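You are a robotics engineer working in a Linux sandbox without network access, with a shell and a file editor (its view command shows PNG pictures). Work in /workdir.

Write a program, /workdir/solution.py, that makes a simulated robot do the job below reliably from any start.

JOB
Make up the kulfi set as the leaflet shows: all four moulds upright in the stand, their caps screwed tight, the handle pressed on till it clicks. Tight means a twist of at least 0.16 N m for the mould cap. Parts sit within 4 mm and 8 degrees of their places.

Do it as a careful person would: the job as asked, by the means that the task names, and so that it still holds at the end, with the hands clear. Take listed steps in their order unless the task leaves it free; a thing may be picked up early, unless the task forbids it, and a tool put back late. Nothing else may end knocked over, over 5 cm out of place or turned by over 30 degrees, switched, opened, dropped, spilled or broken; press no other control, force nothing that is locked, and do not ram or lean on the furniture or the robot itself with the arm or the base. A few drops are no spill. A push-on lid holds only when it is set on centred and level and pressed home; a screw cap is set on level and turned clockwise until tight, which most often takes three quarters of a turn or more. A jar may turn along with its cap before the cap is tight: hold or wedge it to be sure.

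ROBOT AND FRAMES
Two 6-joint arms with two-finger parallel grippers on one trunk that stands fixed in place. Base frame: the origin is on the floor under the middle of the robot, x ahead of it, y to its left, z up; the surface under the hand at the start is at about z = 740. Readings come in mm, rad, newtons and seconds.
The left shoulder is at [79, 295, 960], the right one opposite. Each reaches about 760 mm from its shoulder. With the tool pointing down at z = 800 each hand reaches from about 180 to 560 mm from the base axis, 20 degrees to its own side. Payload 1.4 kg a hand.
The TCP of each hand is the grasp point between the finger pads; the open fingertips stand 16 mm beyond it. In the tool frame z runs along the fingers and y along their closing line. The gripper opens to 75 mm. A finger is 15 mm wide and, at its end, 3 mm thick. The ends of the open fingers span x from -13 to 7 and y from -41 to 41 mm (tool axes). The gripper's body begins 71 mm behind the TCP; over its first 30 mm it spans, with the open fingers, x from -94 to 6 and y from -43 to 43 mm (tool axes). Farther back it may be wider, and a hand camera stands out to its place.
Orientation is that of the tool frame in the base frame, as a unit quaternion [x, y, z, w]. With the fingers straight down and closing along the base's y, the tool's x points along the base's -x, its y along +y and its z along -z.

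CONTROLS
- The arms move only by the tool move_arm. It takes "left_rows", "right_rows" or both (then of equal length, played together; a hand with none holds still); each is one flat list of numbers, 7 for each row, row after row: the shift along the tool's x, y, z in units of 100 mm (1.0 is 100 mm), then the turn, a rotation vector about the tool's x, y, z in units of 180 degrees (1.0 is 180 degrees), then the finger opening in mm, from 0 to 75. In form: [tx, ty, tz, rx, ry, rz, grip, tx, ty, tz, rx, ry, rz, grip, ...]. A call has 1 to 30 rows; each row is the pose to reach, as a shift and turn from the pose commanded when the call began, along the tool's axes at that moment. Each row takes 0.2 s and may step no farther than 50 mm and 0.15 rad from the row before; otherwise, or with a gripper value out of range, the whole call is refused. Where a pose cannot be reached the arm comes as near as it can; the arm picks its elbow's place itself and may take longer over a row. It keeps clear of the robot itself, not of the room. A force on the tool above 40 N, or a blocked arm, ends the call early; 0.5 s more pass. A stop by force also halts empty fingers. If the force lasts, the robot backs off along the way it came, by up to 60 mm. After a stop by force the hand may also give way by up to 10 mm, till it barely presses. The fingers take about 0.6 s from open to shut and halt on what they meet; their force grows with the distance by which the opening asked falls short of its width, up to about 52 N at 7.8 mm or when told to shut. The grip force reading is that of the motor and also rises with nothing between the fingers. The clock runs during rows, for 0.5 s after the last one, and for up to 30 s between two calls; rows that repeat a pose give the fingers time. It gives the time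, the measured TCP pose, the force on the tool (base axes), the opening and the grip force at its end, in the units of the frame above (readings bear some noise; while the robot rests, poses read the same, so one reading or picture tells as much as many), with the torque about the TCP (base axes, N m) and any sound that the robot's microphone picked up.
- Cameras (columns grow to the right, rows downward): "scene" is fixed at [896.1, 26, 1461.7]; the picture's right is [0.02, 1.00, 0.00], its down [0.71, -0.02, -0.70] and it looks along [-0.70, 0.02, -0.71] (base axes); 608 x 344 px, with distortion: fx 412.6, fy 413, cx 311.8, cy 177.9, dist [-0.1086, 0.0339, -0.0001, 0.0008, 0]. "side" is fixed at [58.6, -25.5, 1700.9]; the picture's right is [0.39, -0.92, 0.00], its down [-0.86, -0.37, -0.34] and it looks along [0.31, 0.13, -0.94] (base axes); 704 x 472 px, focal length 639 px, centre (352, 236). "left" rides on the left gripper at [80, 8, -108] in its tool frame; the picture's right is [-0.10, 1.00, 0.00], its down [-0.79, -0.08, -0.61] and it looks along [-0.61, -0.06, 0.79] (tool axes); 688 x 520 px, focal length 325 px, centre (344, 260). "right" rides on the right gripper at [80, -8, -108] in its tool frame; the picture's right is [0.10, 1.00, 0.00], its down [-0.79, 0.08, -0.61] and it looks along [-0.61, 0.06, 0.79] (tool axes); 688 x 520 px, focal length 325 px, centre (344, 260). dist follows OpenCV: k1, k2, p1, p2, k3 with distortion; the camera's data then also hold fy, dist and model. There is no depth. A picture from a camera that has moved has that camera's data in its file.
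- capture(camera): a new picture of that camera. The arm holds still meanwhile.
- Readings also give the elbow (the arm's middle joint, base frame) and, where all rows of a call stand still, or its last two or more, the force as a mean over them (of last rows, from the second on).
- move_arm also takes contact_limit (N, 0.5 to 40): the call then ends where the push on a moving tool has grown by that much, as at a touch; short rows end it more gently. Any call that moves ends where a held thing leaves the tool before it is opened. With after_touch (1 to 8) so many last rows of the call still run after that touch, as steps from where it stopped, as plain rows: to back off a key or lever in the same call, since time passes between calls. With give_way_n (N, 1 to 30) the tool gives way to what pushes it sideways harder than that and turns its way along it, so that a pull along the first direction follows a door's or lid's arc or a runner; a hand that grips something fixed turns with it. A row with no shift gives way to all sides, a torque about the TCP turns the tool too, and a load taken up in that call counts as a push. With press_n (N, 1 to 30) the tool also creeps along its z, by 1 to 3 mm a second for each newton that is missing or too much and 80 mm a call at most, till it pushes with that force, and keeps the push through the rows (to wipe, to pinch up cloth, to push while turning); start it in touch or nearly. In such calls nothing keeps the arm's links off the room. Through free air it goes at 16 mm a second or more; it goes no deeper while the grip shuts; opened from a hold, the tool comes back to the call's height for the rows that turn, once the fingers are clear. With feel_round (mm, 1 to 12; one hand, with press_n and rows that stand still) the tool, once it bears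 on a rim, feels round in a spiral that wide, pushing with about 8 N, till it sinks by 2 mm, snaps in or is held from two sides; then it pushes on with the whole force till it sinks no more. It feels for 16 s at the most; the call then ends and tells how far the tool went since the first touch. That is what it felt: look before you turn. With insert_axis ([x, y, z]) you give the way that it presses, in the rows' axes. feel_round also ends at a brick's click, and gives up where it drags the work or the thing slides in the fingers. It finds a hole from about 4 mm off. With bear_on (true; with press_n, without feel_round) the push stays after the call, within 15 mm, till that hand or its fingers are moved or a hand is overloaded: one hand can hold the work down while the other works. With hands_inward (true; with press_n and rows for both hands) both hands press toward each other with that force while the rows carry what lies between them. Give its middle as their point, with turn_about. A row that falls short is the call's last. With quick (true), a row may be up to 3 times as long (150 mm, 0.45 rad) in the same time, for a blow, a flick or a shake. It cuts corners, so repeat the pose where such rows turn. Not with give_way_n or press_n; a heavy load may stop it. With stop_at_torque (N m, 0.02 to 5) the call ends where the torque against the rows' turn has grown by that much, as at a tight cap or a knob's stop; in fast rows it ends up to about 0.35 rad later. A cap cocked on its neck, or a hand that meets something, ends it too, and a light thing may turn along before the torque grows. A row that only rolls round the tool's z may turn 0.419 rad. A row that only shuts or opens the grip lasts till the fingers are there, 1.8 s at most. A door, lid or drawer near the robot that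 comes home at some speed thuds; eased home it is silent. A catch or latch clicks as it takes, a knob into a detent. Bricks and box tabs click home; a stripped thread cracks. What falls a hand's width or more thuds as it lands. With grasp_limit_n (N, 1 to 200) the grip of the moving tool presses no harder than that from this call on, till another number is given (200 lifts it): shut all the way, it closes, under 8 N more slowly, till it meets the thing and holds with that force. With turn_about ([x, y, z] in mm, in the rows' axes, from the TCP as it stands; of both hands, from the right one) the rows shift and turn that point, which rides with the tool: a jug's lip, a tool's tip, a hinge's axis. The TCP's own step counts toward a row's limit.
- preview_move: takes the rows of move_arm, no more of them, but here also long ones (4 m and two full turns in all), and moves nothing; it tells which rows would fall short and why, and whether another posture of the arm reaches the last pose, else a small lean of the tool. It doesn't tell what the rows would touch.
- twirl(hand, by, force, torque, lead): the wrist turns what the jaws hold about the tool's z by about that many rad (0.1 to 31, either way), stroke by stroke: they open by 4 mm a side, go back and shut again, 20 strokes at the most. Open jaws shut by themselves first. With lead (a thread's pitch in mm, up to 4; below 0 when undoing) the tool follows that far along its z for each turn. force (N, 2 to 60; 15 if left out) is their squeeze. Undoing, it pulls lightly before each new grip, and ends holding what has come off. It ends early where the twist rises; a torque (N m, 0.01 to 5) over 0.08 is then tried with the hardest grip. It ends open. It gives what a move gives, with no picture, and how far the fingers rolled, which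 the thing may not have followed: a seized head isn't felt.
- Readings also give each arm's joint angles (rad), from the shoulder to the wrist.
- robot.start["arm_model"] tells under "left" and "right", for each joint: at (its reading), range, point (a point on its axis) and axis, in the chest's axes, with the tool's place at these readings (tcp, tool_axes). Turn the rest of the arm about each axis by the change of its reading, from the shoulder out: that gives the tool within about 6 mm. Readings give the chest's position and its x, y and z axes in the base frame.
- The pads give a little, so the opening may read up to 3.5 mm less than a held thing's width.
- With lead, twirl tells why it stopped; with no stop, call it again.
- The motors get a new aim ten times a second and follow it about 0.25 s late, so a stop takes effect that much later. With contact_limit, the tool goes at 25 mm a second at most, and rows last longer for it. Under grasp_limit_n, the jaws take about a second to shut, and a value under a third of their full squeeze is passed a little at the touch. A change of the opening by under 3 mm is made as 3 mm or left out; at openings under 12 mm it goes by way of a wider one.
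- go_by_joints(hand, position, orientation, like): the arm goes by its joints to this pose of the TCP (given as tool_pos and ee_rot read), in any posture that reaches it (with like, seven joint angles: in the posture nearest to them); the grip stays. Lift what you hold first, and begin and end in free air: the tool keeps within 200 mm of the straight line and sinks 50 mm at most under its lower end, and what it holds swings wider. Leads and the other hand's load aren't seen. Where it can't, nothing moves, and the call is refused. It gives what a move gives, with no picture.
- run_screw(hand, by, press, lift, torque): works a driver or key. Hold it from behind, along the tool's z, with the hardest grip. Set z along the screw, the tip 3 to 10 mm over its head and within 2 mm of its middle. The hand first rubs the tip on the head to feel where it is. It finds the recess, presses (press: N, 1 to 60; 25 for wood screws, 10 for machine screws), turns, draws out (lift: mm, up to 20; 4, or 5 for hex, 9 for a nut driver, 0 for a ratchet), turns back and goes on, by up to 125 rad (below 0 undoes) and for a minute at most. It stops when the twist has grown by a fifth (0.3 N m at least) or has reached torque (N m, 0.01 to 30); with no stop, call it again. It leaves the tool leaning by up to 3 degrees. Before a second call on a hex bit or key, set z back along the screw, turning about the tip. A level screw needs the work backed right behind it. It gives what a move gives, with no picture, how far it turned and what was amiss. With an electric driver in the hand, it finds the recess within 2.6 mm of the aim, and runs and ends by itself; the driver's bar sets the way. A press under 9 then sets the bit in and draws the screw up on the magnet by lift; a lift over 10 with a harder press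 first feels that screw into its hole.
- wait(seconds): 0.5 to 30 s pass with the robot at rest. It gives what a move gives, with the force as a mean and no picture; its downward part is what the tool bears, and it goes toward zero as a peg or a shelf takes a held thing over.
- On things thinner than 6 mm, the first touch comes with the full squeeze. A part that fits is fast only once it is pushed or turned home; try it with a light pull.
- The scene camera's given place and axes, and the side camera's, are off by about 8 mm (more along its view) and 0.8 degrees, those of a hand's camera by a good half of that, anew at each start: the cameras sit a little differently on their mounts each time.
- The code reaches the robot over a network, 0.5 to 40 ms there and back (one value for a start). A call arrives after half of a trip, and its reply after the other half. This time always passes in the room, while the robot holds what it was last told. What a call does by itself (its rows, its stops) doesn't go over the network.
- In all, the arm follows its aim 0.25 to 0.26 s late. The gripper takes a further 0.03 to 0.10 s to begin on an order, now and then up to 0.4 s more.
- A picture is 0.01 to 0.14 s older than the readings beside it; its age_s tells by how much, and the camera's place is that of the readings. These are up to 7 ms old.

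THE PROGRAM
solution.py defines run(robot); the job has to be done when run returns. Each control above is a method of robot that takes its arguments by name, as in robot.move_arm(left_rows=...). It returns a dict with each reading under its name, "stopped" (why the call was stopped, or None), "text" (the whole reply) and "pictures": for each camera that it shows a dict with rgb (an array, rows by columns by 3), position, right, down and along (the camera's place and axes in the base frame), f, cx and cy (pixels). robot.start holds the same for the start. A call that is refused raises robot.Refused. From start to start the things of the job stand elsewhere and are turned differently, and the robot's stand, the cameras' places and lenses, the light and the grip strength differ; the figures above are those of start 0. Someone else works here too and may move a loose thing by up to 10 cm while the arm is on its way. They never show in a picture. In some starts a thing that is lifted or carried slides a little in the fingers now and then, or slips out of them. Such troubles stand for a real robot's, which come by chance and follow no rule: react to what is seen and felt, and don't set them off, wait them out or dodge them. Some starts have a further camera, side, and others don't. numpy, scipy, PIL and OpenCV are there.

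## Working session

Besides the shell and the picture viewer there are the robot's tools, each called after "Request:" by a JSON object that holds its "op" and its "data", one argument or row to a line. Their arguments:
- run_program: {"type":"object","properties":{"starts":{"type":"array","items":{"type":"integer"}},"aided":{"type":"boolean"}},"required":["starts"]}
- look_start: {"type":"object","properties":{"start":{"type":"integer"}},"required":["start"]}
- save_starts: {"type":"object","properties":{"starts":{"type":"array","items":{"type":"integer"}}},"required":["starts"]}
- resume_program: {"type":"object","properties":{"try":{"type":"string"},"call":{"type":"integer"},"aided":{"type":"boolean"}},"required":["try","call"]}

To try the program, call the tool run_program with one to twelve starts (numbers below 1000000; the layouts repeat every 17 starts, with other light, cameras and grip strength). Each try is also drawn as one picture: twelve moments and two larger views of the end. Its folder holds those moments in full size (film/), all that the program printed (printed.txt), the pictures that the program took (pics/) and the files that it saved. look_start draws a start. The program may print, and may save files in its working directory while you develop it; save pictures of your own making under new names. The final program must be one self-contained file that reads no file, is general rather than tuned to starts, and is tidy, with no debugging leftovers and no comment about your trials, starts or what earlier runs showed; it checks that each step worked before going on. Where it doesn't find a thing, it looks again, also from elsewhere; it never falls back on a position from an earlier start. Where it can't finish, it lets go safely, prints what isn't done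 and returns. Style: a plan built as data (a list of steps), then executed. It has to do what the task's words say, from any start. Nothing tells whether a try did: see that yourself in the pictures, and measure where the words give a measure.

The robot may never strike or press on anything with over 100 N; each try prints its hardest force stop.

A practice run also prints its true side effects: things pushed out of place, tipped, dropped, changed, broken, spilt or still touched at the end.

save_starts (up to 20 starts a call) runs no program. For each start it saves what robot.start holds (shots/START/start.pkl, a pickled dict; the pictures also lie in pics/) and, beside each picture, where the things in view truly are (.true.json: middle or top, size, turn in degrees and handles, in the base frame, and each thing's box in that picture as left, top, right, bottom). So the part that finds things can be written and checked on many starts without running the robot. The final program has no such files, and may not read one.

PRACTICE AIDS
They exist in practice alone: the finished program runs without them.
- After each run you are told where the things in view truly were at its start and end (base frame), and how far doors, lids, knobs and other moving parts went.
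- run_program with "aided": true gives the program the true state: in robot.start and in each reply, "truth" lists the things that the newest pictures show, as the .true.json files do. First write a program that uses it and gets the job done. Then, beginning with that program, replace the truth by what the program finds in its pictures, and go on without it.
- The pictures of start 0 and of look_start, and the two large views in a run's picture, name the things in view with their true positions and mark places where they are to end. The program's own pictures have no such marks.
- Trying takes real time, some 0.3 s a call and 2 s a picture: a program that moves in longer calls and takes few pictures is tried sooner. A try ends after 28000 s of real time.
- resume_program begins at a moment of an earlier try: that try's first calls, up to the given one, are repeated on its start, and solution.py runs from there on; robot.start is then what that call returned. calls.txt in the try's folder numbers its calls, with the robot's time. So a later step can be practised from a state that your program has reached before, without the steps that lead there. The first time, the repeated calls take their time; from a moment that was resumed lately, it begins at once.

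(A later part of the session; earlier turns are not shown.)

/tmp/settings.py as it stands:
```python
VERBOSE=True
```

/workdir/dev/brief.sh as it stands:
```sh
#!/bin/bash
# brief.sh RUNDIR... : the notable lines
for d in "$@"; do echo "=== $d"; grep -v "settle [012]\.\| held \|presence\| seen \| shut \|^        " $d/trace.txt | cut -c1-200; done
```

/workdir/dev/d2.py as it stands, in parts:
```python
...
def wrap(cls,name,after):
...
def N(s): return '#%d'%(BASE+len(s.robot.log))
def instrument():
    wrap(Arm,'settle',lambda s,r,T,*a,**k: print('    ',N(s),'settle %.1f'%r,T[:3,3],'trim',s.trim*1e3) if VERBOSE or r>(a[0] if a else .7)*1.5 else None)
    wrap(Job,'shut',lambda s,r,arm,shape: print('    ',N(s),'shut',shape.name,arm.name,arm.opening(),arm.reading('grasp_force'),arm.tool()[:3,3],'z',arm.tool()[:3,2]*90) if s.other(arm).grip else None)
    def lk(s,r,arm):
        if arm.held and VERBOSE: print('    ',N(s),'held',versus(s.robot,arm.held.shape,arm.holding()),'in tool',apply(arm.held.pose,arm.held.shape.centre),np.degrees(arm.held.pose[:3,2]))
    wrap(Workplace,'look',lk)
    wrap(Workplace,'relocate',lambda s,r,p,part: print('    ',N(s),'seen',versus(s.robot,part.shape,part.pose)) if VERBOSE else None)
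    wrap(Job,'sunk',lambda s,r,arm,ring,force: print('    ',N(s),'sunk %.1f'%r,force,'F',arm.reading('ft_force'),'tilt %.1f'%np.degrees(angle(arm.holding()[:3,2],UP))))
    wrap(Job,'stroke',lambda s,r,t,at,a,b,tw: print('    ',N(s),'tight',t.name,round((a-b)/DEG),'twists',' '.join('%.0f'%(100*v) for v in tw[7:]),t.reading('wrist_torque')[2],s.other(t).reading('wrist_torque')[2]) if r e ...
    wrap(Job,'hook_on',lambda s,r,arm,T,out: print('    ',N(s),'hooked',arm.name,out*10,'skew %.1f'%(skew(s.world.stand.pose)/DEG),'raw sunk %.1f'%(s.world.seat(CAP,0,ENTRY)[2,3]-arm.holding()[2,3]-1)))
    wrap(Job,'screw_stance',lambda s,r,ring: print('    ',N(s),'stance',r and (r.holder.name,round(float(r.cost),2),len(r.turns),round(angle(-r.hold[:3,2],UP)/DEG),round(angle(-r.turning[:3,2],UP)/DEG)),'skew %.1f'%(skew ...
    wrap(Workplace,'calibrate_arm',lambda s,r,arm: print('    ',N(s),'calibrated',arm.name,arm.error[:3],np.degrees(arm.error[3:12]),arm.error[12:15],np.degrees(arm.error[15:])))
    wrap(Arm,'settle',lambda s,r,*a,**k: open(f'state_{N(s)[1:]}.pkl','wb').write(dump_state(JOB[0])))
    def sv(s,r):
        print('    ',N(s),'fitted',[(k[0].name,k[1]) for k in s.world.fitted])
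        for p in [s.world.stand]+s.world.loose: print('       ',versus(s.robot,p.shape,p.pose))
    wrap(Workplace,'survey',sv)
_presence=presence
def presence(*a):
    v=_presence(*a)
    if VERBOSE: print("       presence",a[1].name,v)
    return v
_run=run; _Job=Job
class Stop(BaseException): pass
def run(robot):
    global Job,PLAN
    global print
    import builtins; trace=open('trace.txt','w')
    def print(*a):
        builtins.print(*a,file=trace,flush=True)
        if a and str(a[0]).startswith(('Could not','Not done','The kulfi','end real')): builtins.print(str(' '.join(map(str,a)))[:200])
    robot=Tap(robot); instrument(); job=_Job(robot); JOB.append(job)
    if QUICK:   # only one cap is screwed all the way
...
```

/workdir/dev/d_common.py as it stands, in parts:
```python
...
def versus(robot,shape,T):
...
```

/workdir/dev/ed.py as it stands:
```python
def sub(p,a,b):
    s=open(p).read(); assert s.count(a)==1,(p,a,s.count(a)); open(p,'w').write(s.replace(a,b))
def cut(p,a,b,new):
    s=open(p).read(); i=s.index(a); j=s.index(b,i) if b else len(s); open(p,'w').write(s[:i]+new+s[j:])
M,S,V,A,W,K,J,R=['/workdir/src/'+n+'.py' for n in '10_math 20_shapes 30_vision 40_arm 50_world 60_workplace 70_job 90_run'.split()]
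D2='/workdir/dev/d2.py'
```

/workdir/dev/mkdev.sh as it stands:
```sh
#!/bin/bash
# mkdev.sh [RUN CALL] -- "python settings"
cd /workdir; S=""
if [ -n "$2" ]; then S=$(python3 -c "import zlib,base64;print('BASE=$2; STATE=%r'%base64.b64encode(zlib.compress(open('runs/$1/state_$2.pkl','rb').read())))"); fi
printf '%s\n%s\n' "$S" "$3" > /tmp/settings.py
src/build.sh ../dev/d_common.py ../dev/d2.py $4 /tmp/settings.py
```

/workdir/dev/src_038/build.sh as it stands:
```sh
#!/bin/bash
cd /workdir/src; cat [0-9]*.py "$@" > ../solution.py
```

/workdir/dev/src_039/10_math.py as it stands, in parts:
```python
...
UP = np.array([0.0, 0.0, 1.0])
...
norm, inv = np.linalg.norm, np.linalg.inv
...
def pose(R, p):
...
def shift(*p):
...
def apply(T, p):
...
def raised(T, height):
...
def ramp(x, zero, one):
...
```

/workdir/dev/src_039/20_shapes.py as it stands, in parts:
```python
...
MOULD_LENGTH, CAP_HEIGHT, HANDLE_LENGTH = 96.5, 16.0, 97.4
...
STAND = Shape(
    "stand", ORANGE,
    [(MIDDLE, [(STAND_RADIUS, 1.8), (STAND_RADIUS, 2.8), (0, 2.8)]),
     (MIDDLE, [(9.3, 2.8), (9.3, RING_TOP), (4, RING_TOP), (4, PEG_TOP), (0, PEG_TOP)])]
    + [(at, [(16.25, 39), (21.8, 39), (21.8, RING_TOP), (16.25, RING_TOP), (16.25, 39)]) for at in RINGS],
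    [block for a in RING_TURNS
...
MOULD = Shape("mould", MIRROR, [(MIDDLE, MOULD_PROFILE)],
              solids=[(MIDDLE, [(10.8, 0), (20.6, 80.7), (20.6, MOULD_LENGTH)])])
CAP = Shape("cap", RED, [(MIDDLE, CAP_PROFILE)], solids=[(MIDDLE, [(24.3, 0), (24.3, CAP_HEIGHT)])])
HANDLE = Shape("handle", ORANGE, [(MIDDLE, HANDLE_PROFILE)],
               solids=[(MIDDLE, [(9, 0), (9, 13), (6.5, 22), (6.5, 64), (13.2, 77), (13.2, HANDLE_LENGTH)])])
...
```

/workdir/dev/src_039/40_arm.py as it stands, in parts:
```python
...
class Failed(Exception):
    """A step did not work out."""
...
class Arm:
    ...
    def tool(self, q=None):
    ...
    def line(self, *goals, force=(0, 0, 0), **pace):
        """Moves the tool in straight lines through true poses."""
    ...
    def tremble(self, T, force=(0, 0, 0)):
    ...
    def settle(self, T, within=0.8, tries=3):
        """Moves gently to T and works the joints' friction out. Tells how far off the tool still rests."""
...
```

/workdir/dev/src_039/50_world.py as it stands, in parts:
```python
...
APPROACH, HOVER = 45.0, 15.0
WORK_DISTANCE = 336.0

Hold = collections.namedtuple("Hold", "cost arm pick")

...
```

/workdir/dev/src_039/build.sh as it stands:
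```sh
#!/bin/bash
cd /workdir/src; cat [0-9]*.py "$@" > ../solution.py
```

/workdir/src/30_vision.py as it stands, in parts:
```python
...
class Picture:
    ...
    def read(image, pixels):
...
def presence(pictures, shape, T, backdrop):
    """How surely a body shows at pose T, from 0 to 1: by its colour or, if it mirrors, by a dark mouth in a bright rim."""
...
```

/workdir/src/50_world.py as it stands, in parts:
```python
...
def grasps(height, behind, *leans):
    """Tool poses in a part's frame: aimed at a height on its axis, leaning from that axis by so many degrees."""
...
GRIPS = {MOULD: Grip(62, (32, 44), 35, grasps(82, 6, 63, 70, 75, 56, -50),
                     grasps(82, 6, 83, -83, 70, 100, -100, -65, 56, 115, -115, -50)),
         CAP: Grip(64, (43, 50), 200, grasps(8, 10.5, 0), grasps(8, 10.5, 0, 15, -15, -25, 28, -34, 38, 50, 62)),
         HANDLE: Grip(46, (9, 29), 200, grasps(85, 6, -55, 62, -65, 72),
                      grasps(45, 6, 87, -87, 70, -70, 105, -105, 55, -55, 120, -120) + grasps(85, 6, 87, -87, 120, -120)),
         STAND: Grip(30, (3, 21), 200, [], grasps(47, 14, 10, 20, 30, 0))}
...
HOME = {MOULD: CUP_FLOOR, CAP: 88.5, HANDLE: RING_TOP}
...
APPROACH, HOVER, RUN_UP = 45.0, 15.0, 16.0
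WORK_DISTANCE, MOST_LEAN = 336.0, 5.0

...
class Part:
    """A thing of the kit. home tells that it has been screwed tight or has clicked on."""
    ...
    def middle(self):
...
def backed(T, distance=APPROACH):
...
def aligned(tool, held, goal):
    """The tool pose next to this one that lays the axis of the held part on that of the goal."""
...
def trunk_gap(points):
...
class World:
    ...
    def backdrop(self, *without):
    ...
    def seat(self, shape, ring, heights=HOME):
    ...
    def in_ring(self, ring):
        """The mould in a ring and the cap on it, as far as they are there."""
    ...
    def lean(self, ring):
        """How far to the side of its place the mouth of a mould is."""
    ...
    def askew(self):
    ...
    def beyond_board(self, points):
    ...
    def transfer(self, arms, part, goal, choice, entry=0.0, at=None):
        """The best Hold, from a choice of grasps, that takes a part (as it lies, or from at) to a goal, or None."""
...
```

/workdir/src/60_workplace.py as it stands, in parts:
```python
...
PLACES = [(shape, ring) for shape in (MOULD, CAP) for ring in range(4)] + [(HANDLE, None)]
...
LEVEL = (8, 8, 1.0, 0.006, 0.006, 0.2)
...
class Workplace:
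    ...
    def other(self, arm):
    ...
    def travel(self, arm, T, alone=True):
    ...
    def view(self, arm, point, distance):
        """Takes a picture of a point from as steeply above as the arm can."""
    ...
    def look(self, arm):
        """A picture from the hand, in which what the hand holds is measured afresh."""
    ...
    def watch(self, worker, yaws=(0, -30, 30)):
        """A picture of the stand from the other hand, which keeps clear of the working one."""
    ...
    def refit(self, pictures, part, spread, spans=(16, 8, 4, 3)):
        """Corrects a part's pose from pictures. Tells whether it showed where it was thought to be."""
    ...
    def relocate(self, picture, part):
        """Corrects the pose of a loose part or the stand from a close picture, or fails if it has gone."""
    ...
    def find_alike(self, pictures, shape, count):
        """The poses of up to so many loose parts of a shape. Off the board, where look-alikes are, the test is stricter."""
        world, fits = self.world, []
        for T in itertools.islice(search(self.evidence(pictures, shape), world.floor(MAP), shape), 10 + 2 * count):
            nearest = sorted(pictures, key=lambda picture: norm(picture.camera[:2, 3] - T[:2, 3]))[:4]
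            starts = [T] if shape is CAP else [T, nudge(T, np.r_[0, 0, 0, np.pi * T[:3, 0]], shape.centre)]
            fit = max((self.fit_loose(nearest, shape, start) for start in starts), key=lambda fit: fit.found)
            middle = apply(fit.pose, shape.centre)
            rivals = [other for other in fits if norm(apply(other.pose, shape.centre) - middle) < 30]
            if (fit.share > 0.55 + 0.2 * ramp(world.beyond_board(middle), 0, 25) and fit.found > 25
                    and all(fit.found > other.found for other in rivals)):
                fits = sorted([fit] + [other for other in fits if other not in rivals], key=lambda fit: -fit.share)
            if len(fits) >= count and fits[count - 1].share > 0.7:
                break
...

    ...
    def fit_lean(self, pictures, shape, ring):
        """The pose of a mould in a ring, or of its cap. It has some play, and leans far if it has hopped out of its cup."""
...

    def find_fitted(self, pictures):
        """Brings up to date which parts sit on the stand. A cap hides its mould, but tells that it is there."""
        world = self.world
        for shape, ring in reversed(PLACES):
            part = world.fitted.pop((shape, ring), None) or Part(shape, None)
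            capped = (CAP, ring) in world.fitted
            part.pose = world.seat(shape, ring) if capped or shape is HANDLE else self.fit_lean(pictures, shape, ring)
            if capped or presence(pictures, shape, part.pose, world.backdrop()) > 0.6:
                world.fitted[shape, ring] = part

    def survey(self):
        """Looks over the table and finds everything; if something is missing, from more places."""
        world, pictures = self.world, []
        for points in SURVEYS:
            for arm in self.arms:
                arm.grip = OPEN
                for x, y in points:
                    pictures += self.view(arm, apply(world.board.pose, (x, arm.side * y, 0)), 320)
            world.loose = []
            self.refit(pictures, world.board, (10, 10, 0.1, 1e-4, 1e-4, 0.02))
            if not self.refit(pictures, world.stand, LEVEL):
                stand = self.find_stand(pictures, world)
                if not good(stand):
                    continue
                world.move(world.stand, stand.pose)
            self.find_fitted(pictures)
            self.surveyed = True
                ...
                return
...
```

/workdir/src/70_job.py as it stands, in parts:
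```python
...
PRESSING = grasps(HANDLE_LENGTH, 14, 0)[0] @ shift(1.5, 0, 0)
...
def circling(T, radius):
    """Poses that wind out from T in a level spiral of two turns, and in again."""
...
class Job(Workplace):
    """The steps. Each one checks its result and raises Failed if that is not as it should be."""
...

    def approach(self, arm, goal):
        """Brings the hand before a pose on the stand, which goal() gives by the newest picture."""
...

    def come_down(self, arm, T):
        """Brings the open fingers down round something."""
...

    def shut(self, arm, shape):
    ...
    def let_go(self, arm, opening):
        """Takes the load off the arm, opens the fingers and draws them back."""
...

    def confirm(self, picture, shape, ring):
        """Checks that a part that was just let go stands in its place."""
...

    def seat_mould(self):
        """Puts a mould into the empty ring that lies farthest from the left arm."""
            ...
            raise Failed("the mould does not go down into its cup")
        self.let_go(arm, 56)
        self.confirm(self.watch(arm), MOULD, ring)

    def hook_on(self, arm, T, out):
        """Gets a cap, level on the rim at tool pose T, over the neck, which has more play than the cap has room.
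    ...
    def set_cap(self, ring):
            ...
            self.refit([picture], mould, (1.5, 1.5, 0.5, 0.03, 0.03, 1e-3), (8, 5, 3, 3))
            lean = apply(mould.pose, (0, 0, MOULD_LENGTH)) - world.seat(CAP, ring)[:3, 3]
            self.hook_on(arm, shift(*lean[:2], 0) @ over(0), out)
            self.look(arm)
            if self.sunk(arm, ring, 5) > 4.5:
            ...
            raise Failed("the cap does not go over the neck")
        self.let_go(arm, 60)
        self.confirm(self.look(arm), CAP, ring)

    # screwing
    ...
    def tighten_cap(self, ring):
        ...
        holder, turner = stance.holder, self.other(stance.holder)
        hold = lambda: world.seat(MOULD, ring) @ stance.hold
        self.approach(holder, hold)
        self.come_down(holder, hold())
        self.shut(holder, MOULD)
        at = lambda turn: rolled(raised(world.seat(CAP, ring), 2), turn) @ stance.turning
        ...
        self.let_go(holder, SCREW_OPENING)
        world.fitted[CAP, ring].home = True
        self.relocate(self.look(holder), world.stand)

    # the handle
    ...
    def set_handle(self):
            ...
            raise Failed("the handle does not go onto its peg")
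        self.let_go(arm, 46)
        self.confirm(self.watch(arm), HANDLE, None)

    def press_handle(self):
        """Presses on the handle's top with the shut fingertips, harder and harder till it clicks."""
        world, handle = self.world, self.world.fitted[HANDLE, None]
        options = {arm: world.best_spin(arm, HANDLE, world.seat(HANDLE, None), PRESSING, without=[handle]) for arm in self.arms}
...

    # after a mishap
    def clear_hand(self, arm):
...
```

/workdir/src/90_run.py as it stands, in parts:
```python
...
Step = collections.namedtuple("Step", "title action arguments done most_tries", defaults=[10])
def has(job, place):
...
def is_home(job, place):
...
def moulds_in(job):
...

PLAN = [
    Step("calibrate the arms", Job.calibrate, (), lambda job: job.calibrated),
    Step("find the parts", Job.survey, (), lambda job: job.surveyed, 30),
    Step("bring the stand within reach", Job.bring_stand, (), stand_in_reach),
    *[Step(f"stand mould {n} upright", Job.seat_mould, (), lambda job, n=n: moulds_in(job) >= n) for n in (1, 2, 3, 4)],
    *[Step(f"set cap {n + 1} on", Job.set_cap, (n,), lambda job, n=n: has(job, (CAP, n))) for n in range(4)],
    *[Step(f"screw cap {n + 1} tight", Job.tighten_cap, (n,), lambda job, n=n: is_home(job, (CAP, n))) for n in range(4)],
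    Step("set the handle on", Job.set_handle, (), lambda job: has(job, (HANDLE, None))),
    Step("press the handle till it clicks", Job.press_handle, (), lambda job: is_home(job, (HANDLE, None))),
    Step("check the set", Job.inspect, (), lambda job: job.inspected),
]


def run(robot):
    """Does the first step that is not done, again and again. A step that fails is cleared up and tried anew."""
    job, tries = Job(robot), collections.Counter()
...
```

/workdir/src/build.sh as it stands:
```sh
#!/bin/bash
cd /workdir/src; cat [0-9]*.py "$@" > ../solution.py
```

```bash
cd /workdir && cat > /tmp/e.py <<'EOF'
exec(open('/workdir/dev/ed.py').read())
cut(J,'    def approach(self, arm, goal):','    def come_down(','''    def approach(self, arm, T):
        """Brings the hand before a tool pose on the stand. Returns that pose as the newest picture has it."""
        stand = self.world.stand
        on_stand = inv(stand.pose) @ T
        for _ in range(3):
            self.travel(arm, backed(T))
            self.relocate(self.look(arm), stand)
            before, T = T, stand.pose @ on_stand
            if norm((T - before)[:3, 3]) < 8:
                return T
        raise Failed("the stand does not keep still")

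    def reach_for(self, part, ring, choice, opening):
        """Brings the handier hand before one of these grasps on a fitted part. Returns the arm and the grasp's tool pose."""
        hold = self.world.transfer(self.arms, part, self.world.seat(part.shape, ring), choice)
        if not hold:
            raise Failed(f"no hand reaches the top of the {part.shape.name}")
        hold.arm.grip = opening
        return hold.arm, self.approach(hold.arm, hold.pick)

''')
cut(J,'    def confirm(self','    def seat_mould(','''    def leave(self, arm, ring, opening):
        """Lets go of the held part in its place, where it is then to be inspected."""
        shape = arm.held.shape
        self.let_go(arm, opening)
        self.world.fitted[shape, ring], self.inspected = Part(shape, self.world.seat(shape, ring)), False

''')
sub(J,'''        self.let_go(arm, 56)
        self.confirm(self.watch(arm), MOULD, ring)
''','''        self.leave(arm, ring, 56)

    def straighten(self):
        """Takes a mould that has hopped out of its cup by its top, draws it upright in its ring and sets it down."""
        ring = self.world.askew()[0]
        top = self.world.in_ring(ring)[-1]
        choice = grasps(top.shape.points[:, 2].max() - 8, 10.5, 0, 15, -15)
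        arm, pick = self.reach_for(top, ring, choice, GRIPS[top.shape].opening)
        self.come_down(arm, pick)
        self.shut(arm, top.shape)
        T = aligned(arm.tool(), inv(arm.tool()) @ top.pose, self.world.seat(top.shape, ring))
        arm.line(backed(arm.tool(), 8), raised(T, 14), mm=4, rad=0.05)
        arm.tremble(raised(T, 14))
        arm.line(T, *circling(T, 3), force=-2 * UP, mm=4, rest=1)
        self.leave(arm, ring, 60)
''')
sub(J,'''        T = aligned(arm.tool(), inv(arm.tool()) @ top.pose, self.world.seat(top.shape, ring))
''','''        arm.held = Part(top.shape, inv(arm.tool()) @ top.pose)
        T = aligned(arm.tool(), arm.held.pose, self.world.seat(top.shape, ring))
''') if 0 else None
sub(J,'''        arm.line(T, *circling(T, 3), force=-2 * UP, mm=4, rest=1)
        self.leave(arm, ring, 60)
''','''        arm.line(T, *circling(T, 3), force=-2 * UP, mm=4, rest=1)
        self.let_go(arm, 60)
        self.inspected = False
''')
sub(J,'''            lean = apply(mould.pose, (0, 0, MOULD_LENGTH)) - world.seat(CAP, ring)[:3, 3]
            self.hook_on(arm, shift(*lean[:2], 0) @ over(0), out)
''','''            self.hook_on(arm, shift(world.lean(ring)) @ over(0), out)
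''')
sub(J,'''        self.let_go(arm, 60)
        self.confirm(self.look(arm), CAP, ring)
''','''        self.leave(arm, ring, 60)
''')
sub(J,'''        hold = lambda: world.seat(MOULD, ring) @ stance.hold
        self.approach(holder, hold)
        self.come_down(holder, hold())
''','''        self.come_down(holder, self.approach(holder, world.seat(MOULD, ring) @ stance.hold))
''')
sub(J,'''        world.fitted[CAP, ring].home = True
        self.relocate(self.look(holder), world.stand)
''','''        world.fitted[CAP, ring].home, self.inspected = True, False
''')
sub(J,'''        self.let_go(arm, 46)
        self.confirm(self.watch(arm), HANDLE, None)
''','''        self.leave(arm, None, 46)
''')
cut(J,'        world, handle = self.world, self.world.fitted[HANDLE, None]','    # after a mishap','''        handle = self.world.fitted[HANDLE, None]
        arm, top = self.reach_for(handle, None, [PRESSING], 0.0)
        arm.settle(raised(top, 14), tries=4)
        for force in (4, 10, 16, 22, 28, 33, 38):
            arm.line(raised(top, 3), force=-force * UP, mm=8, rest=2)
            if any(sound in arm.reply.get("heard", "") for sound in ("snap", "click")):
                handle.home, self.inspected = True, False
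                break
        arm.line(top, raised(top, 20), backed(top), mm=15, rest=1)
        if not handle.home:
            raise Failed("the handle does not click")

''')
cut(K,'    def find_fitted(','    def survey(','''    def find_fitted(self, pictures):
        """Brings up to date which parts sit on the stand, and how. A cap hides its mould, but tells where it is."""
        world = self.world
        for shape, ring in reversed(PLACES):
            part = world.fitted.pop((shape, ring), None) or Part(shape, None)
            cap = world.fitted.get((CAP, ring))
            if cap:
                part.pose = cap.pose @ shift(0, 0, HOME[MOULD] - HOME[CAP])
            else:
                part.pose = world.seat(shape, ring) if shape is HANDLE else self.fit_lean(pictures, shape, ring)
            if cap or presence(pictures, shape, part.pose, world.backdrop()) > 0.6:
                part.home &= (part.pose - world.seat(shape, ring))[2, 3] < MOST_PROUD
                world.fitted[shape, ring] = part
        self.inspected = True

    def inspect(self):
        """Looks at the stand with both hands, and checks that what was put on it is there."""
        world, expected = self.world, set(self.world.fitted)
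        pictures = [picture for arm in self.arms for picture in self.view(arm, world.stand.middle(), 300)]
        if not self.refit(pictures, world.stand, LEVEL):
            raise Failed("the stand is not where it was")
        self.find_fitted(pictures)
        if set(world.fitted) != expected:
            raise Failed("a part is not in its place")

''')
sub(W,'WORK_DISTANCE, MOST_LEAN = 336.0, 5.0','''WORK_DISTANCE = 336.0
# How far a mould's mouth may lie to the side of its place, and a part that is home above its place.
MOST_LEAN, MOST_PROUD = 5.0, 3.0''')
sub(K,'''            if (fit.share > 0.55 + 0.2 * ramp(world.beyond_board(middle), 0, 25) and fit.found > 25
                    and all(fit.found > other.found for other in rivals)):''','''            if (fit.share > 0.55 + 0.2 * ramp(world.beyond_board(middle), 0, 25) and trunk_gap(middle[None])[0] > 5
                    and fit.found > max([25] + [other.found for other in rivals])):''')
cut(R,'PLAN = [','def run(robot)','''PLAN = [
    Step("calibrate the arms", Job.calibrate, (), lambda job: job.calibrated),
    Step("find the parts", Job.survey, (), lambda job: job.surveyed, 30),
    Step("check what is on the stand", Job.inspect, (), lambda job: job.inspected, 100),
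    Step("bring the stand within reach", Job.bring_stand, (), stand_in_reach),
    Step("straighten a leaning mould", Job.straighten, (), lambda job: not (job.world and job.world.askew())),
    *[Step(f"stand mould {n} upright", Job.seat_mould, (), lambda job, n=n: moulds_in(job) >= n) for n in (1, 2, 3, 4)],
    *[Step(f"set cap {n + 1} on", Job.set_cap, (n,), lambda job, n=n: has(job, (CAP, n))) for n in range(4)],
    *[Step(f"screw cap {n + 1} tight", Job.tighten_cap, (n,), lambda job, n=n: is_home(job, (CAP, n))) for n in range(4)],
    Step("set the handle on", Job.set_handle, (), lambda job: has(job, (HANDLE, None))),
    Step("press the handle till it clicks", Job.press_handle, (), lambda job: is_home(job, (HANDLE, None))),
]


''')
sub(D2,"    wrap(Workplace,'survey',sv)","""    wrap(Workplace,'survey',sv)
    def ff(s,r,pics):
        w=s.world; rs=[r for r in range(4) if w.in_ring(r)]
        print('    ',N(s),'inspected',len(pics),'rings',rs,'lean',np.array([norm(w.lean(r)) for r in rs]),'dz',np.array([(w.in_ring(r)[-1].pose-w.seat(w.in_ring(r)[-1].shape,r))[2,3] for r in rs]),'home',[k[1] for k,p in w.fitted.items() if p.home],'pres',' '.join('%.0f'%(100*v) for v in PRES[-9:]),'stand',versus(s.robot,STAND,w.stand.pose)); PRES.clear()
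    wrap(Workplace,'find_fitted',ff)
    wrap(Job,'shove',lambda s,r,part: print('    ',N(s),'shoved',r,part.shape.name))""")
sub(D2,'''    if VERBOSE: print("       presence",a[1].name,v)''','''    if __import__('sys')._getframe(1).f_code.co_name=='find_fitted': PRES.append(v)''')
sub(D2,'_presence=presence','_presence=presence; PRES=[]')
EOF
python3 /tmp/e.py && cat dev/d_common.py && dev/brief.sh runs/040_start78 | cut -c1-200 | head -50
```

```text
# ---- dev only
import pickle, time, traceback
np.set_printoptions(suppress=True, precision=1, linewidth=200)
class Tap:
    """records all calls"""
    def __init__(s, robot): s._r=robot; s.start=robot.start; s.Refused=robot.Refused; s.log=[]; s.truth={}; s.note(robot.start); s.t0=time.time(); s.busy=0
    def note(s, r):
        for n in {o['name'] for o in r.get('truth') or []}: s.truth[n]=[o for o in r['truth'] if o['name']==n]
    def __getattr__(s, name):
        def f(**k):
            t=time.time(); r=getattr(s._r,name)(**k); s.busy+=time.time()-t; s.log.append((name,k,r)); s.note(r)
            if name!='capture':
                ex=[l for l in extra(r) if not l.startswith('stops so far')]
                if ex: print('    >>',len(s.log),*ex)
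            return r
        return f
def extra(r):
    return [l for l in r['text'].split('\n') if not l.startswith(('left_','right_','t:','chest','left joints','right joints'))]
def show(a,tag=''):
    T=a.tool(); r=a.reply; h=a.name; e=a.read_pose()[:3,3]-a.command[:3,3]
    print(f'#{len(a.robot.log)}',tag,h,'t',r['t'],T[:3,3],'z',np.degrees(T[:2,2]),'lag',e,'F',r[h+'_ft_force'],'M',r[h+'_wrist_torque'],'g',r[h+'_grip_width'],r[h+'_grasp_force'])
TRUE_NAME={'stand':'kulfi stand','mould':'kulfi mould','cap':'mould cap','handle':'stand handle','kit board':'green kit board'}
def versus(robot,shape,T):
    c=apply(T,shape.centre); L=robot.truth.get(TRUE_NAME[shape.name]); txt=f'{shape.name} {c} tilt {np.degrees(angle(T[:3,2],UP)):.1f} dir {np.degrees(np.arctan2(T[1,2],T[0,2])):.0f}'
    if not L: return txt
    o=min(L,key=lambda o:norm(np.array(o['centre'])-c)); return txt+f" | true {o['centre']} tilt {o['tilt']} off {c-o['centre']}"
def P(x,y,z,yaw=0,pitch=0,roll=0): return pose(rz(yaw*DEG)@ry(-pitch*DEG)@DOWN@rz(roll*DEG),[x,y,z])
=== runs/040_start78
#0 == calibrate the arms  (real 0, busy 0, t 0)
     #23 calibrated left [-4.2 -0.5  2.3] [ 0.3 -1.3  0.7 -0.3  1.   0.4 -0.6 -0.8  1.2] [1.9 0.3 1.4] [-0.1  0.   0.2  0.5  0.5]
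     #45 calibrated right [ 1.5 -4.9  2. ] [-0.5 -1.2 -0.4 -0.2  0.7  0.6 -0.9 -2.9  1. ] [2.2 0.3 0.6] [-0.1  0.   0.1  0.3  0.5]
#47 == find the parts  (real 172, busy 101, t None)
     #60 fitted []
#60 == bring the stand within reach  (real 245, busy 119, t None)
#62 FAILED at ['bring_stand', '<genexpr>', 'set_aside', 'take', 'f', 'relocate']
Could not bring the stand within reach: the cap is not where it was.
#65 == find the parts  (real 268, busy 131, t 177.1)
     #79 fitted []
#79 == bring the stand within reach  (real 303, busy 151, t None)
#93 == stand mould 1 upright  (real 339, busy 187, t None)
     #109 sunk 39.3 2 F [-0.4  0.2  3.5] tilt 0.3
#113 == stand mould 2 upright  (real 394, busy 237, t None)
     #130 sunk 39.8 2 F [-1.4  2.   3.8] tilt 0.5
#135 == stand mould 3 upright  (real 454, busy 292, t None)
#159 FAILED at ['seat_mould', 'bring', 'travel', 'follow', 'play', 'send']
#164 == find the parts  (real 509, busy 341, t 393.0)
     #177 fitted [('mould', 3), ('mould', 0)]
#177 == stand mould 3 upright  (real 543, busy 358, t None)
#177 FAILED at ['seat_mould', 'bring', 'fetch']
Could not stand mould 3 upright: no mould lies so that it can be taken.
#177 == find the parts  (real 544, busy 358, t None)
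     #191 fitted [('mould', 3), ('mould', 0)]
#191 == stand mould 3 upright  (real 583, busy 384, t None)
#191 FAILED at ['seat_mould', 'bring', 'fetch']
Could not stand mould 3 upright: no mould lies so that it can be taken.
#191 == find the parts  (real 584, busy 384, t None)
     #205 fitted [('mould', 3), ('mould', 0)]
#205 == stand mould 3 upright  (real 627, busy 410, t None)
#205 FAILED at ['seat_mould', 'bring', 'fetch']
Could not stand mould 3 upright: no mould lies so that it can be taken.
#205 == find the parts  (real 627, busy 410, t None)
     #219 fitted [('mould', 3), ('mould', 0)]
#219 == stand mould 3 upright  (real 662, busy 433, t None)
#219 FAILED at ['seat_mould', 'bring', 'fetch']
Could not stand mould 3 upright: no mould lies so that it can be taken.
#219 == find the parts  (real 663, busy 433, t None)
     #233 fitted [('mould', 3), ('mould', 0)]
#233 == stand mould 3 upright  (real 698, busy 458, t None)
#233 FAILED at ['seat_mould', 'bring', 'fetch']
Could not stand mould 3 upright: no mould lies so that it can be taken.
#233 == find the parts  (real 698, busy 458, t None)
     #247 fitted [('mould', 3), ('mould', 0)]
#247 == stand mould 3 upright  (real 735, busy 481, t None)
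#247 FAILED at ['seat_mould', 'bring', 'fetch']
Could not stand mould 3 upright: no mould lies so that it can be taken.
#247 == find the parts  (real 736, busy 481, t None)
     #261 fitted [('mould', 3), ('mould', 0)]
```

```bash
cd /workdir && dev/mkdev.sh "" "" "VERBOSE=True" && python3 dev/smoke.py 038_start52 120 && dev/mkdev.sh 040_start84 302 "VERBOSE=True; UNTIL='set cap 4'" && python3 -m py_compile solution.py && grep -c "" runs/040_start84/calls.txt && sed -n 300,305p runs/040_start84/calls.txt | cut -c1-150
```

```text
replayed 95 calls
890
300 707.5 s move_arm
301 708.6 s move_arm
302 708.6 s capture
303 714.4 s move_arm
304 718.6 s move_arm
305 718.6 s capture
```

Request:
{"op": "resume_program", "data": {
  "try": "040_start84",
  "call": 302,
  "aided": true
}}

```text
start 84: the program ran to its end; ended at 834 s after 55 calls; force stops 0; side effects: none; picture: runs/043_start84/film.png
truly, at the start (base frame, mm): kulfi mould middle [248.0, 145.0, 768.0], turned -90.0 degrees; kulfi mould middle [248.0, 220.0, 768.0], turned -90.0 degrees; kulfi mould middle [383.0, 145.0, 768.0], turned -90.0 degrees; kulfi mould middle [383.0, 220.0, 768.0], turned -90.0 degrees; mould cap middle [262.0, -322.0, 760.0], turned -94.0 degrees; mould cap middle [482.0, -354.0, 755.0], turned -81.0 degrees; mould cap middle [220.0, -176.0, 760.0], turned -82.0 degrees; mould cap middle [356.0, -355.0, 760.0], turned -134.0 degrees; stand handle middle [432.0, -209.0, 763.0], turned 6.0 degrees; kulfi stand middle [365.0, -45.0, 779.0], turned -90.0 degrees; green kit board middle [315.0, -45.0, 750.0], turned -90.0 degrees; kulfi set leaflet middle [614.0, -25.0, 873.0], turned -96.0 degrees
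truly, at the end (base frame, mm): kulfi mould middle [421.0, 39.0, 804.0], turned -123.0 degrees; kulfi mould middle [422.0, -37.0, 804.0], turned -147.0 degrees; kulfi mould middle [346.0, -37.0, 804.0], turned -124.0 degrees; kulfi mould middle [346.0, 39.0, 804.0], turned -160.0 degrees; mould cap middle [346.0, 39.0, 853.0], turned 102.0 degrees; mould cap middle [346.0, -37.0, 853.0], turned 37.0 degrees; mould cap middle [220.0, -176.0, 760.0], turned -82.0 degrees; mould cap middle [421.0, 39.0, 853.0], turned 62.0 degrees; stand handle middle [434.0, -207.0, 762.0], turned 71.0 degrees; kulfi stand middle [384.0, 1.0, 779.0], turned -90.0 degrees; green kit board middle [315.0, -45.0, 750.0], turned -90.0 degrees; kulfi set leaflet middle [614.0, -25.0, 873.0], turned -96.0 degrees; blue t-shirt middle [565.0, 549.0, 768.0], its own corners (two of the hem, then the upper outer ends) [[502.0, 567.0, 742.0], [531.0, 480.0, 742.0], [561.0, 453.0, 741.0], [521.0, 631.0, 741.0]], the middle of its top edge [665.0, 528.0, 742.0], 20% lying open
end real 127 calls 55
```

```bash
cd /workdir && cut -c1-260 runs/043_start84/trace.txt
```

```text
#302 == find the parts  (real 0, busy 0, t 0)
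     #316 inspected 6 rings [0, 1, 2, 3] lean [ 1.3  1.4 21.4  0.1] dz [4.5 3.9 7.9 0.4] home [] pres 9 0 0 100 100 95 72 stand stand [377.7   3.2 780.5] tilt 0.2 dir 63 | true [382.0, 3.0, 779.0] tilt 0 off [-4.3  0.2  1.5]
     #316 fitted [('cap', 1), ('cap', 0), ('mould', 3), ('mould', 2), ('mould', 1), ('mould', 0)]
        stand [377.7   3.2 780.5] tilt 0.2 dir 63 | true [382.0, 3.0, 779.0] tilt 0 off [-4.3  0.2  1.5]
        cap [231.6 -23.7 760. ] tilt 0.0 dir 62 | true [236.0, -22.0, 760.0] tilt 0 off [-4.4 -1.7 -0. ]
        cap [ 217.8 -177.8  760.2] tilt 0.0 dir 101 | true [220.0, -176.0, 760.0] tilt 0 off [-2.2 -1.8  0.2]
        handle [ 432.3 -205.6  763.4] tilt 87.3 dir -174 | true [434.0, -207.0, 762.0] tilt 85 off [-1.7  1.4  1.4]
#316 == straighten a leaning mould  (real 25, busy 18, t None)
     #318 seen stand [377.8   4.6 780.1] tilt 0.0 dir 148 | true [382.0, 3.0, 779.0] tilt 0 off [-4.2  1.6  1.1]
     #319 settle 0.6 [344.9 -61.8 875.2] trim [0. 0. 0. 0. 0. 0.]
     #320 settle 1.1 [346.8 -53.3 855. ] trim [0. 0. 0. 0. 0. 0.]
     #321 shut mould right 40.8 31.8 [345.8 -53.9 854.5] z [  7.5  34.5 -82.8]
#327 == check what is on the stand  (real 58, busy 50, t 765.9)
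     #333 inspected 2 rings [0, 1, 2, 3] lean [1.2 1.1 0.8 1.2] dz [ 3.9  4.3  2.  -0.3] home [] pres 36 0 0 100 100 100 100 stand stand [378.3   3.5 780.5] tilt 0.0 dir -102 | true [382.0, 3.0, 779.0] tilt 0 off [-3.7  0.5  1.5]
#333 == set cap 3 on  (real 71, busy 61, t None)
     #335 seen cap [232.5 -23.8 760.1] tilt 0.0 dir -83 | true [236.0, -22.0, 760.0] tilt 0 off [-3.5 -1.8  0.1]
     #336 settle 1.1 [232.5 -23.8 792.5] trim [0. 0. 0. 0. 0. 0.]
     #337 settle 0.2 [232.5 -23.8 770.5] trim [0. 0. 0. 0. 0. 0.]
     #338 shut cap right 47.2 53.4 [232.4 -23.8 770.5] z [ -0.  -0. -90.]
     #340 held cap [231.1 -26.6 806.8] tilt 1.1 dir 45 | true [234.0, -24.0, 807.0] tilt 0 off [-2.9 -2.6 -0.2] in tool [ 0.7 -0.  10.5] [ -0.6  -0.5 -57.3]
     #342 held cap [337.8 -32.1 908.2] tilt 1.3 dir -26 | true [339.0, -31.0, 909.0] tilt 1 off [-1.2 -1.1 -0.8] in tool [ 0.6 -0.1 10.7] [  0.6  -1.7 -57.3]
     #342 seen stand [379.8   1.9 779.3] tilt 0.1 dir 47 | true [382.0, 3.0, 779.0] tilt 0 off [-2.2 -1.1  0.3]
     #343 settle 1.0 [333.4 -28.7 875. ] trim [0. 0. 0. 0. 0. 0.]
     #346 hooked right [-6.9  7.2  0. ] skew -1.5 raw sunk 6.5
     #347 held cap [341.3 -37.2 852.2] tilt 1.0 dir -141 | true [344.0, -38.0, 853.0] tilt 2 off [-2.7  0.8 -0.8] in tool [ 0.3 -0.  10.9] [  0.7  -0.6 -57.3]
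     #347 sunk 6.8 5 F [ 1.2 -0.7  5.1] tilt 1.0
#350 == check what is on the stand  (real 111, busy 100, t 813.6)
     #357 inspected 2 rings [0, 1, 2, 3] lean [0.9 0.3 1.  0.9] dz [ 3.9  4.5  4.3 -0.5] home [] pres 37 0 100 100 100 100 stand stand [380.5   1.1 780.1] tilt 0.1 dir 56 | true [384.0, 1.0, 779.0] tilt 0 off [-3.5  0.1  1.1]
#357 == set cap 4 on  (real 127, busy 113, t None)
end real 127 calls 55
```

```bash
cd /workdir && dev/mkdev.sh 040_start78 164 "VERBOSE=True; UNTIL='set cap 1'" && python3 -m py_compile solution.py
```

```text
(no output)
```

Request:
{"op": "resume_program", "data": {
  "try": "040_start78",
  "call": 164,
  "aided": true
}}

```text
start 78: the program ran to its end; ended at 659 s after 116 calls; force stops 0; side effects: none; picture: runs/044_start78/film.png
truly, at the start (base frame, mm): kulfi mould middle [248.0, 245.0, 768.0], turned -90.0 degrees; kulfi mould middle [248.0, 320.0, 768.0], turned -90.0 degrees; kulfi mould middle [383.0, 245.0, 768.0], turned -90.0 degrees; kulfi mould middle [383.0, 320.0, 768.0], turned -90.0 degrees; mould cap middle [339.0, -154.0, 760.0], turned 120.0 degrees; mould cap middle [223.0, 73.0, 760.0], turned 141.0 degrees; mould cap middle [225.0, -203.0, 760.0], turned 156.0 degrees; mould cap middle [340.0, -69.0, 760.0], turned -167.0 degrees; stand handle middle [210.0, -12.0, 763.0], turned -60.0 degrees; kulfi stand middle [365.0, 55.0, 779.0], turned -90.0 degrees; green kit board middle [315.0, 55.0, 750.0], turned -90.0 degrees; kulfi set leaflet middle [609.0, 139.0, 873.0], turned -94.0 degrees
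truly, at the end (base frame, mm): kulfi mould middle [421.0, 35.0, 804.0], turned -122.0 degrees; kulfi mould middle [419.0, -42.0, 804.0], turned -121.0 degrees; kulfi mould middle [345.0, 37.0, 804.0], turned -166.0 degrees; kulfi mould middle [343.0, -39.0, 804.0], turned -135.0 degrees; mould cap middle [339.0, -154.0, 760.0], turned 120.0 degrees; mould cap middle [223.0, 73.0, 760.0], turned 140.0 degrees; mould cap middle [225.0, -203.0, 760.0], turned 156.0 degrees; mould cap middle [275.0, -66.0, 760.0], turned -167.0 degrees; stand handle middle [211.0, -11.0, 764.0], turned 8.0 degrees; kulfi stand middle [382.0, -2.0, 779.0], turned -92.0 degrees; green kit board middle [315.0, 55.0, 750.0], turned -90.0 degrees; kulfi set leaflet middle [609.0, 139.0, 873.0], turned -94.0 degrees; blue t-shirt middle [565.0, 649.0, 768.0], its own corners (two of the hem, then the upper outer ends) [[502.0, 667.0, 742.0], [531.0, 580.0, 742.0], [561.0, 553.0, 741.0], [521.0, 731.0, 741.0]], the middle of its top edge [665.0, 628.0, 742.0], 20% lying open
end real 284 calls 116
```

```bash
cd /workdir && cut -c1-230 runs/044_start78/trace.txt | grep -v "settle [01]\."; grep -n "FAILED" -B6 runs/040_start78/trace.txt | sed -n 8,20p | cut -c1-250
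```

```text
#164 == find the parts  (real 0, busy 0, t 0)
     #177 inspected 6 rings [0, 3] lean [0.5 1.9] dz [-0.4  0.1] home [] pres 19 0 0 0 0 98 0 0 100 stand stand [383.5  -1.2 779.7] tilt 0.2 dir 78 | true [384.0, -3.0, 779.0] tilt 0 off [-0.5  1.8  0.7]
     #177 fitted [('mould', 3), ('mould', 0)]
        stand [383.5  -1.2 779.7] tilt 0.2 dir 78 | true [384.0, -3.0, 779.0] tilt 0 off [-0.5  1.8  0.7]
        cap [ 340.4 -152.5  760. ] tilt 0.0 dir -167 | true [339.0, -154.0, 760.0] tilt 0 off [ 1.4  1.5 -0. ]
        cap [221.5  73.6 759.5] tilt 0.0 dir 105 | true [223.0, 73.0, 760.0] tilt 0 off [-1.5  0.6 -0.5]
        cap [275.5 -65.1 760.1] tilt 0.0 dir 134 | true [275.0, -66.0, 760.0] tilt 0 off [0.5 0.9 0.1]
        cap [ 226.5 -203.2  759.9] tilt 0.0 dir 6 | true [225.0, -203.0, 760.0] tilt 0 off [ 1.5 -0.2 -0.1]
        handle [211.  -11.  764.2] tilt 87.3 dir 120 | true [211.0, -11.0, 764.0] tilt 87 off [ 0.  -0.   0.2]
        mould [366.5 204.3 767.8] tilt 83.0 dir -12 | true [369.0, 202.0, 769.0] tilt 83 off [-2.5  2.3 -1.2]
        mould [380.3 246.9 767.8] tilt 83.0 dir 0 | true [383.0, 245.0, 769.0] tilt 83 off [-2.7  1.9 -1.2]
#177 == stand mould 3 upright  (real 27, busy 15, t None)
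     #200 inspected 6 rings [0, 3] lean [0.6 2.2] dz [-0.3  0.1] home [] pres 16 0 0 0 0 97 0 0 100 stand stand [383.6  -1.  780. ] tilt 0.2 dir 57 | true [384.0, -3.0, 779.0] tilt 0 off [-0.4  2.   1. ]
     #200 fitted [('mould', 3), ('mould', 0)]
        stand [383.6  -1.  780. ] tilt 0.2 dir 57 | true [384.0, -3.0, 779.0] tilt 0 off [-0.4  2.   1. ]
        cap [ 340.3 -152.4  759.9] tilt 0.0 dir 123 | true [339.0, -154.0, 760.0] tilt 0 off [ 1.3  1.6 -0.1]
        cap [222.3  73.4 760.3] tilt 0.0 dir 93 | true [223.0, 73.0, 760.0] tilt 0 off [-0.7  0.4  0.3]
        cap [ 226.3 -203.7  760.2] tilt 0.0 dir 54 | true [225.0, -203.0, 760.0] tilt 0 off [ 1.3 -0.7  0.2]
        cap [275.5 -64.7 760. ] tilt 0.0 dir 47 | true [275.0, -66.0, 760.0] tilt 0 off [ 0.5  1.3 -0. ]
        handle [210.9 -10.9 763.8] tilt 87.3 dir 120 | true [211.0, -11.0, 764.0] tilt 87 off [-0.1  0.1 -0.2]
        mould [409.1 197.5 767.7] tilt 83.0 dir -12 | true [411.0, 195.0, 768.0] tilt 83 off [-1.9  2.5 -0.3]
        mould [381.2 246.9 767.4] tilt 83.0 dir 0 | true [383.0, 245.0, 769.0] tilt 83 off [-1.8  1.9 -1.6]
     #200 shoved True mould
     #203 seen mould [408.9 199.2 768.6] tilt 83.0 dir -11 | true [411.0, 195.0, 768.0] tilt 83 off [-2.1  4.2  0.6]
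     #206 shut mould left 40.7 31.0 [439.3 193.5 777.4] z [ 25.3  -5.1 -86.2]
     #208 held mould [396.4 202.8 816.3] tilt 83.8 dir -11 | true [398.0, 199.0, 815.0] tilt 83 off [-1.6  3.8  1.3] in tool [32.3 -0.1 -1.4] [-56.3   0.5  10.5]
     #210 held mould [317.5 129.9 802. ] tilt 83.7 dir 56 | true [319.0, 128.0, 801.0] tilt 83 off [-1.5  1.9  1. ] in tool [31.6 -0.2 -1.1] [-56.2   0.4  11.1]
     #216 seen mould [313.1 129.  768.6] tilt 83.0 dir 56 | true [315.0, 128.0, 768.0] tilt 83 off [-1.9  1.   0.6]
     #218 seen mould [312.4 129.7 768.5] tilt 83.0 dir 56 | true [315.0, 128.0, 768.0] tilt 83 off [-2.6  1.7  0.5]
     #221 shut mould left 40.7 31.0 [332.  159.7 778.4] z [-16.8 -25.5 -84.7]
     #223 held mould [317.4 142.5 812.9] tilt 83.4 dir 56 | true [320.0, 140.0, 812.0] tilt 84 off [-2.6  2.5  0.9] in tool [31.7  0.3 21.8] [-51.1  -0.2 -25.8]
     #225 held mould [344.8 -39.6 859. ] tilt 0.8 dir 119 | true [343.0, -41.0, 860.0] tilt 0 off [ 1.8  1.4 -1. ] in tool [31.8  0.3 22.1] [-50.9  -0.3 -26.4]
     #227 seen stand [383.5  -1.4 779.7] tilt 0.1 dir 104 | true [384.0, -3.0, 779.0] tilt 0 off [-0.5  1.6  0.7]
     #231 sunk 40.0 2 F [-0.5 -0.1  2.3] tilt 0.2
#234 == check what is on the stand  (real 180, busy 143, t 558.0)
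     #240 inspected 2 rings [0, 2, 3] lean [1.2 0.5 1. ] dz [0.2 1.9 0.1] home [] pres 37 0 4 0 0 98 100 0 100 stand stand [383.8  -0.5 779.6] tilt 0.1 dir 85 | true [382.0, -3.0, 779.0] tilt 0 off [1.8 2.5 0.6]
#240 == stand mould 4 upright  (real 194, busy 154, t None)
     #243 seen mould [380.9 248.8 768.9] tilt 83.0 dir 1 | true [383.0, 245.0, 769.0] tilt 83 off [-2.1  3.8 -0.1]
     #246 shut mould left 40.7 31.2 [413.7 249.1 779.2] z [ -0.1  -0.  -90. ]
     #248 held mould [378.2 249.  814.2] tilt 83.5 dir 1 | true [381.0, 246.0, 813.0] tilt 84 off [-2.8  3.   1.2] in tool [33.5 -0.2 10.1] [-56.9   0.5  -6.9]
     #250 held mould [244.9 246.4 803.9] tilt 83.8 dir 1 | true [248.0, 246.0, 804.0] tilt 83 off [-3.1  0.4 -0.1] in tool [33.5 -0.2  9.7] [-56.9   0.5  -6.3]
     #256 seen mould [247.1 245.8 768.7] tilt 83.0 dir 1 | true [250.0, 244.0, 768.0] tilt 83 off [-2.9  1.8  0.7]
     #258 seen mould [246.  245.8 768.9] tilt 83.1 dir 1 | true [250.0, 244.0, 768.0] tilt 83 off [-4.   1.8  0.9]
     #261 shut mould left 40.7 30.9 [281.3 246.3 778.4] z [-31.   -0.1 -84.5]
     #263 held mould [262.1 245.1 814.3] tilt 83.9 dir 1 | true [266.0, 243.0, 814.0] tilt 84 off [-3.9  2.1  0.3] in tool [29.9 -0.2 21.2] [-51.3   0.4 -25.5]
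     #265 held mould [345.2  38.8 859. ] tilt 0.7 dir 89 | true [346.0, 39.0, 859.0] tilt 0 off [-0.8 -0.2  0. ] in tool [30.2 -0.2 21.2] [-50.9   0.5 -26.2]
     #267 seen stand [382.8  -0.1 779.6] tilt 0.0 dir -0 | true [382.0, -3.0, 779.0] tilt 0 off [0.8 2.9 0.6]
     #271 sunk 39.4 2 F [-0.8 -0.1  2.9] tilt 0.4
#274 == check what is on the stand  (real 270, busy 227, t 642.1)
     #280 inspected 2 rings [0, 1, 2, 3] lean [0.9 0.7 0.4 1.4] dz [-0.4  2.2  2.5 -0.3] home [] pres 37 0 3 0 0 99 100 100 100 stand stand [382.4  -0.9 780.1] tilt 0.1 dir 39 | true [382.0, -2.0, 779.0] tilt 0 off [0.4 1.1 1.1]
#280 == set cap 1 on  (real 284, busy 239, t None)
end real 284 calls 116
--
88-     #153 seen mould [246.6 245.8 768.9] tilt 83.0 dir 1 | true [251.0, 244.0, 768.0] tilt 83 off [-4.4  1.8  0.9]
89-     #154 settle 0.3 [289.7 246.6 799.3] trim [0. 0. 0. 0. 0. 0.]
90-     #155 settle 0.7 [282.2 246.5 778.6] trim [0. 0. 0. 0. 0. 0.]
91-     #156 shut mould left 40.7 30.7 [282. 246. 779.] z [-31.   -0.7 -84.5]
92-     #158 held mould [262.1 244.8 813.6] tilt 84.0 dir 1 | true [266.0, 243.0, 813.0] tilt 84 off [-3.9  1.8  0.6] in tool [29.7  0.2 21.6] [-51.3  -0.1 -25.6]
93-    >> 159 stopped in row 7 (left hand): the held thing left the tool; the commanded pose is now the measured one
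94:#159 FAILED at ['seat_mould', 'bring', 'travel', 'follow', 'play', 'send']
--
110-        cap [275.1 -64.7 760.1] tilt 0.0 dir 15 | true [275.0, -66.0, 760.0] tilt 0 off [0.1 1.3 0.1]
111-        cap [ 226.2 -203.3  759.5] tilt 0.0 dir -9 | true [225.0, -203.0, 760.0] tilt 0 off [ 1.2 -0.3 -0.5]
112-        handle [210.9 -10.6 763.9] tilt 87.3 dir 120 | true [211.0, -11.0, 764.0] tilt 87 off [-0.1  0.4 -0.1]
113-        mould [366.3 204.5 768.1] tilt 83.0 dir -11 | true [369.0, 202.0, 769.0] tilt 83 off [-2.7  2.5 -0.9]
```

```bash
cd /workdir && dev/mkdev.sh "" "" "VERBOSE=True" && python3 dev/smoke.py 038_start52 120 && rm -rf dev/src_045 && cp -r src dev/src_045
```

```text
replayed 95 calls
```

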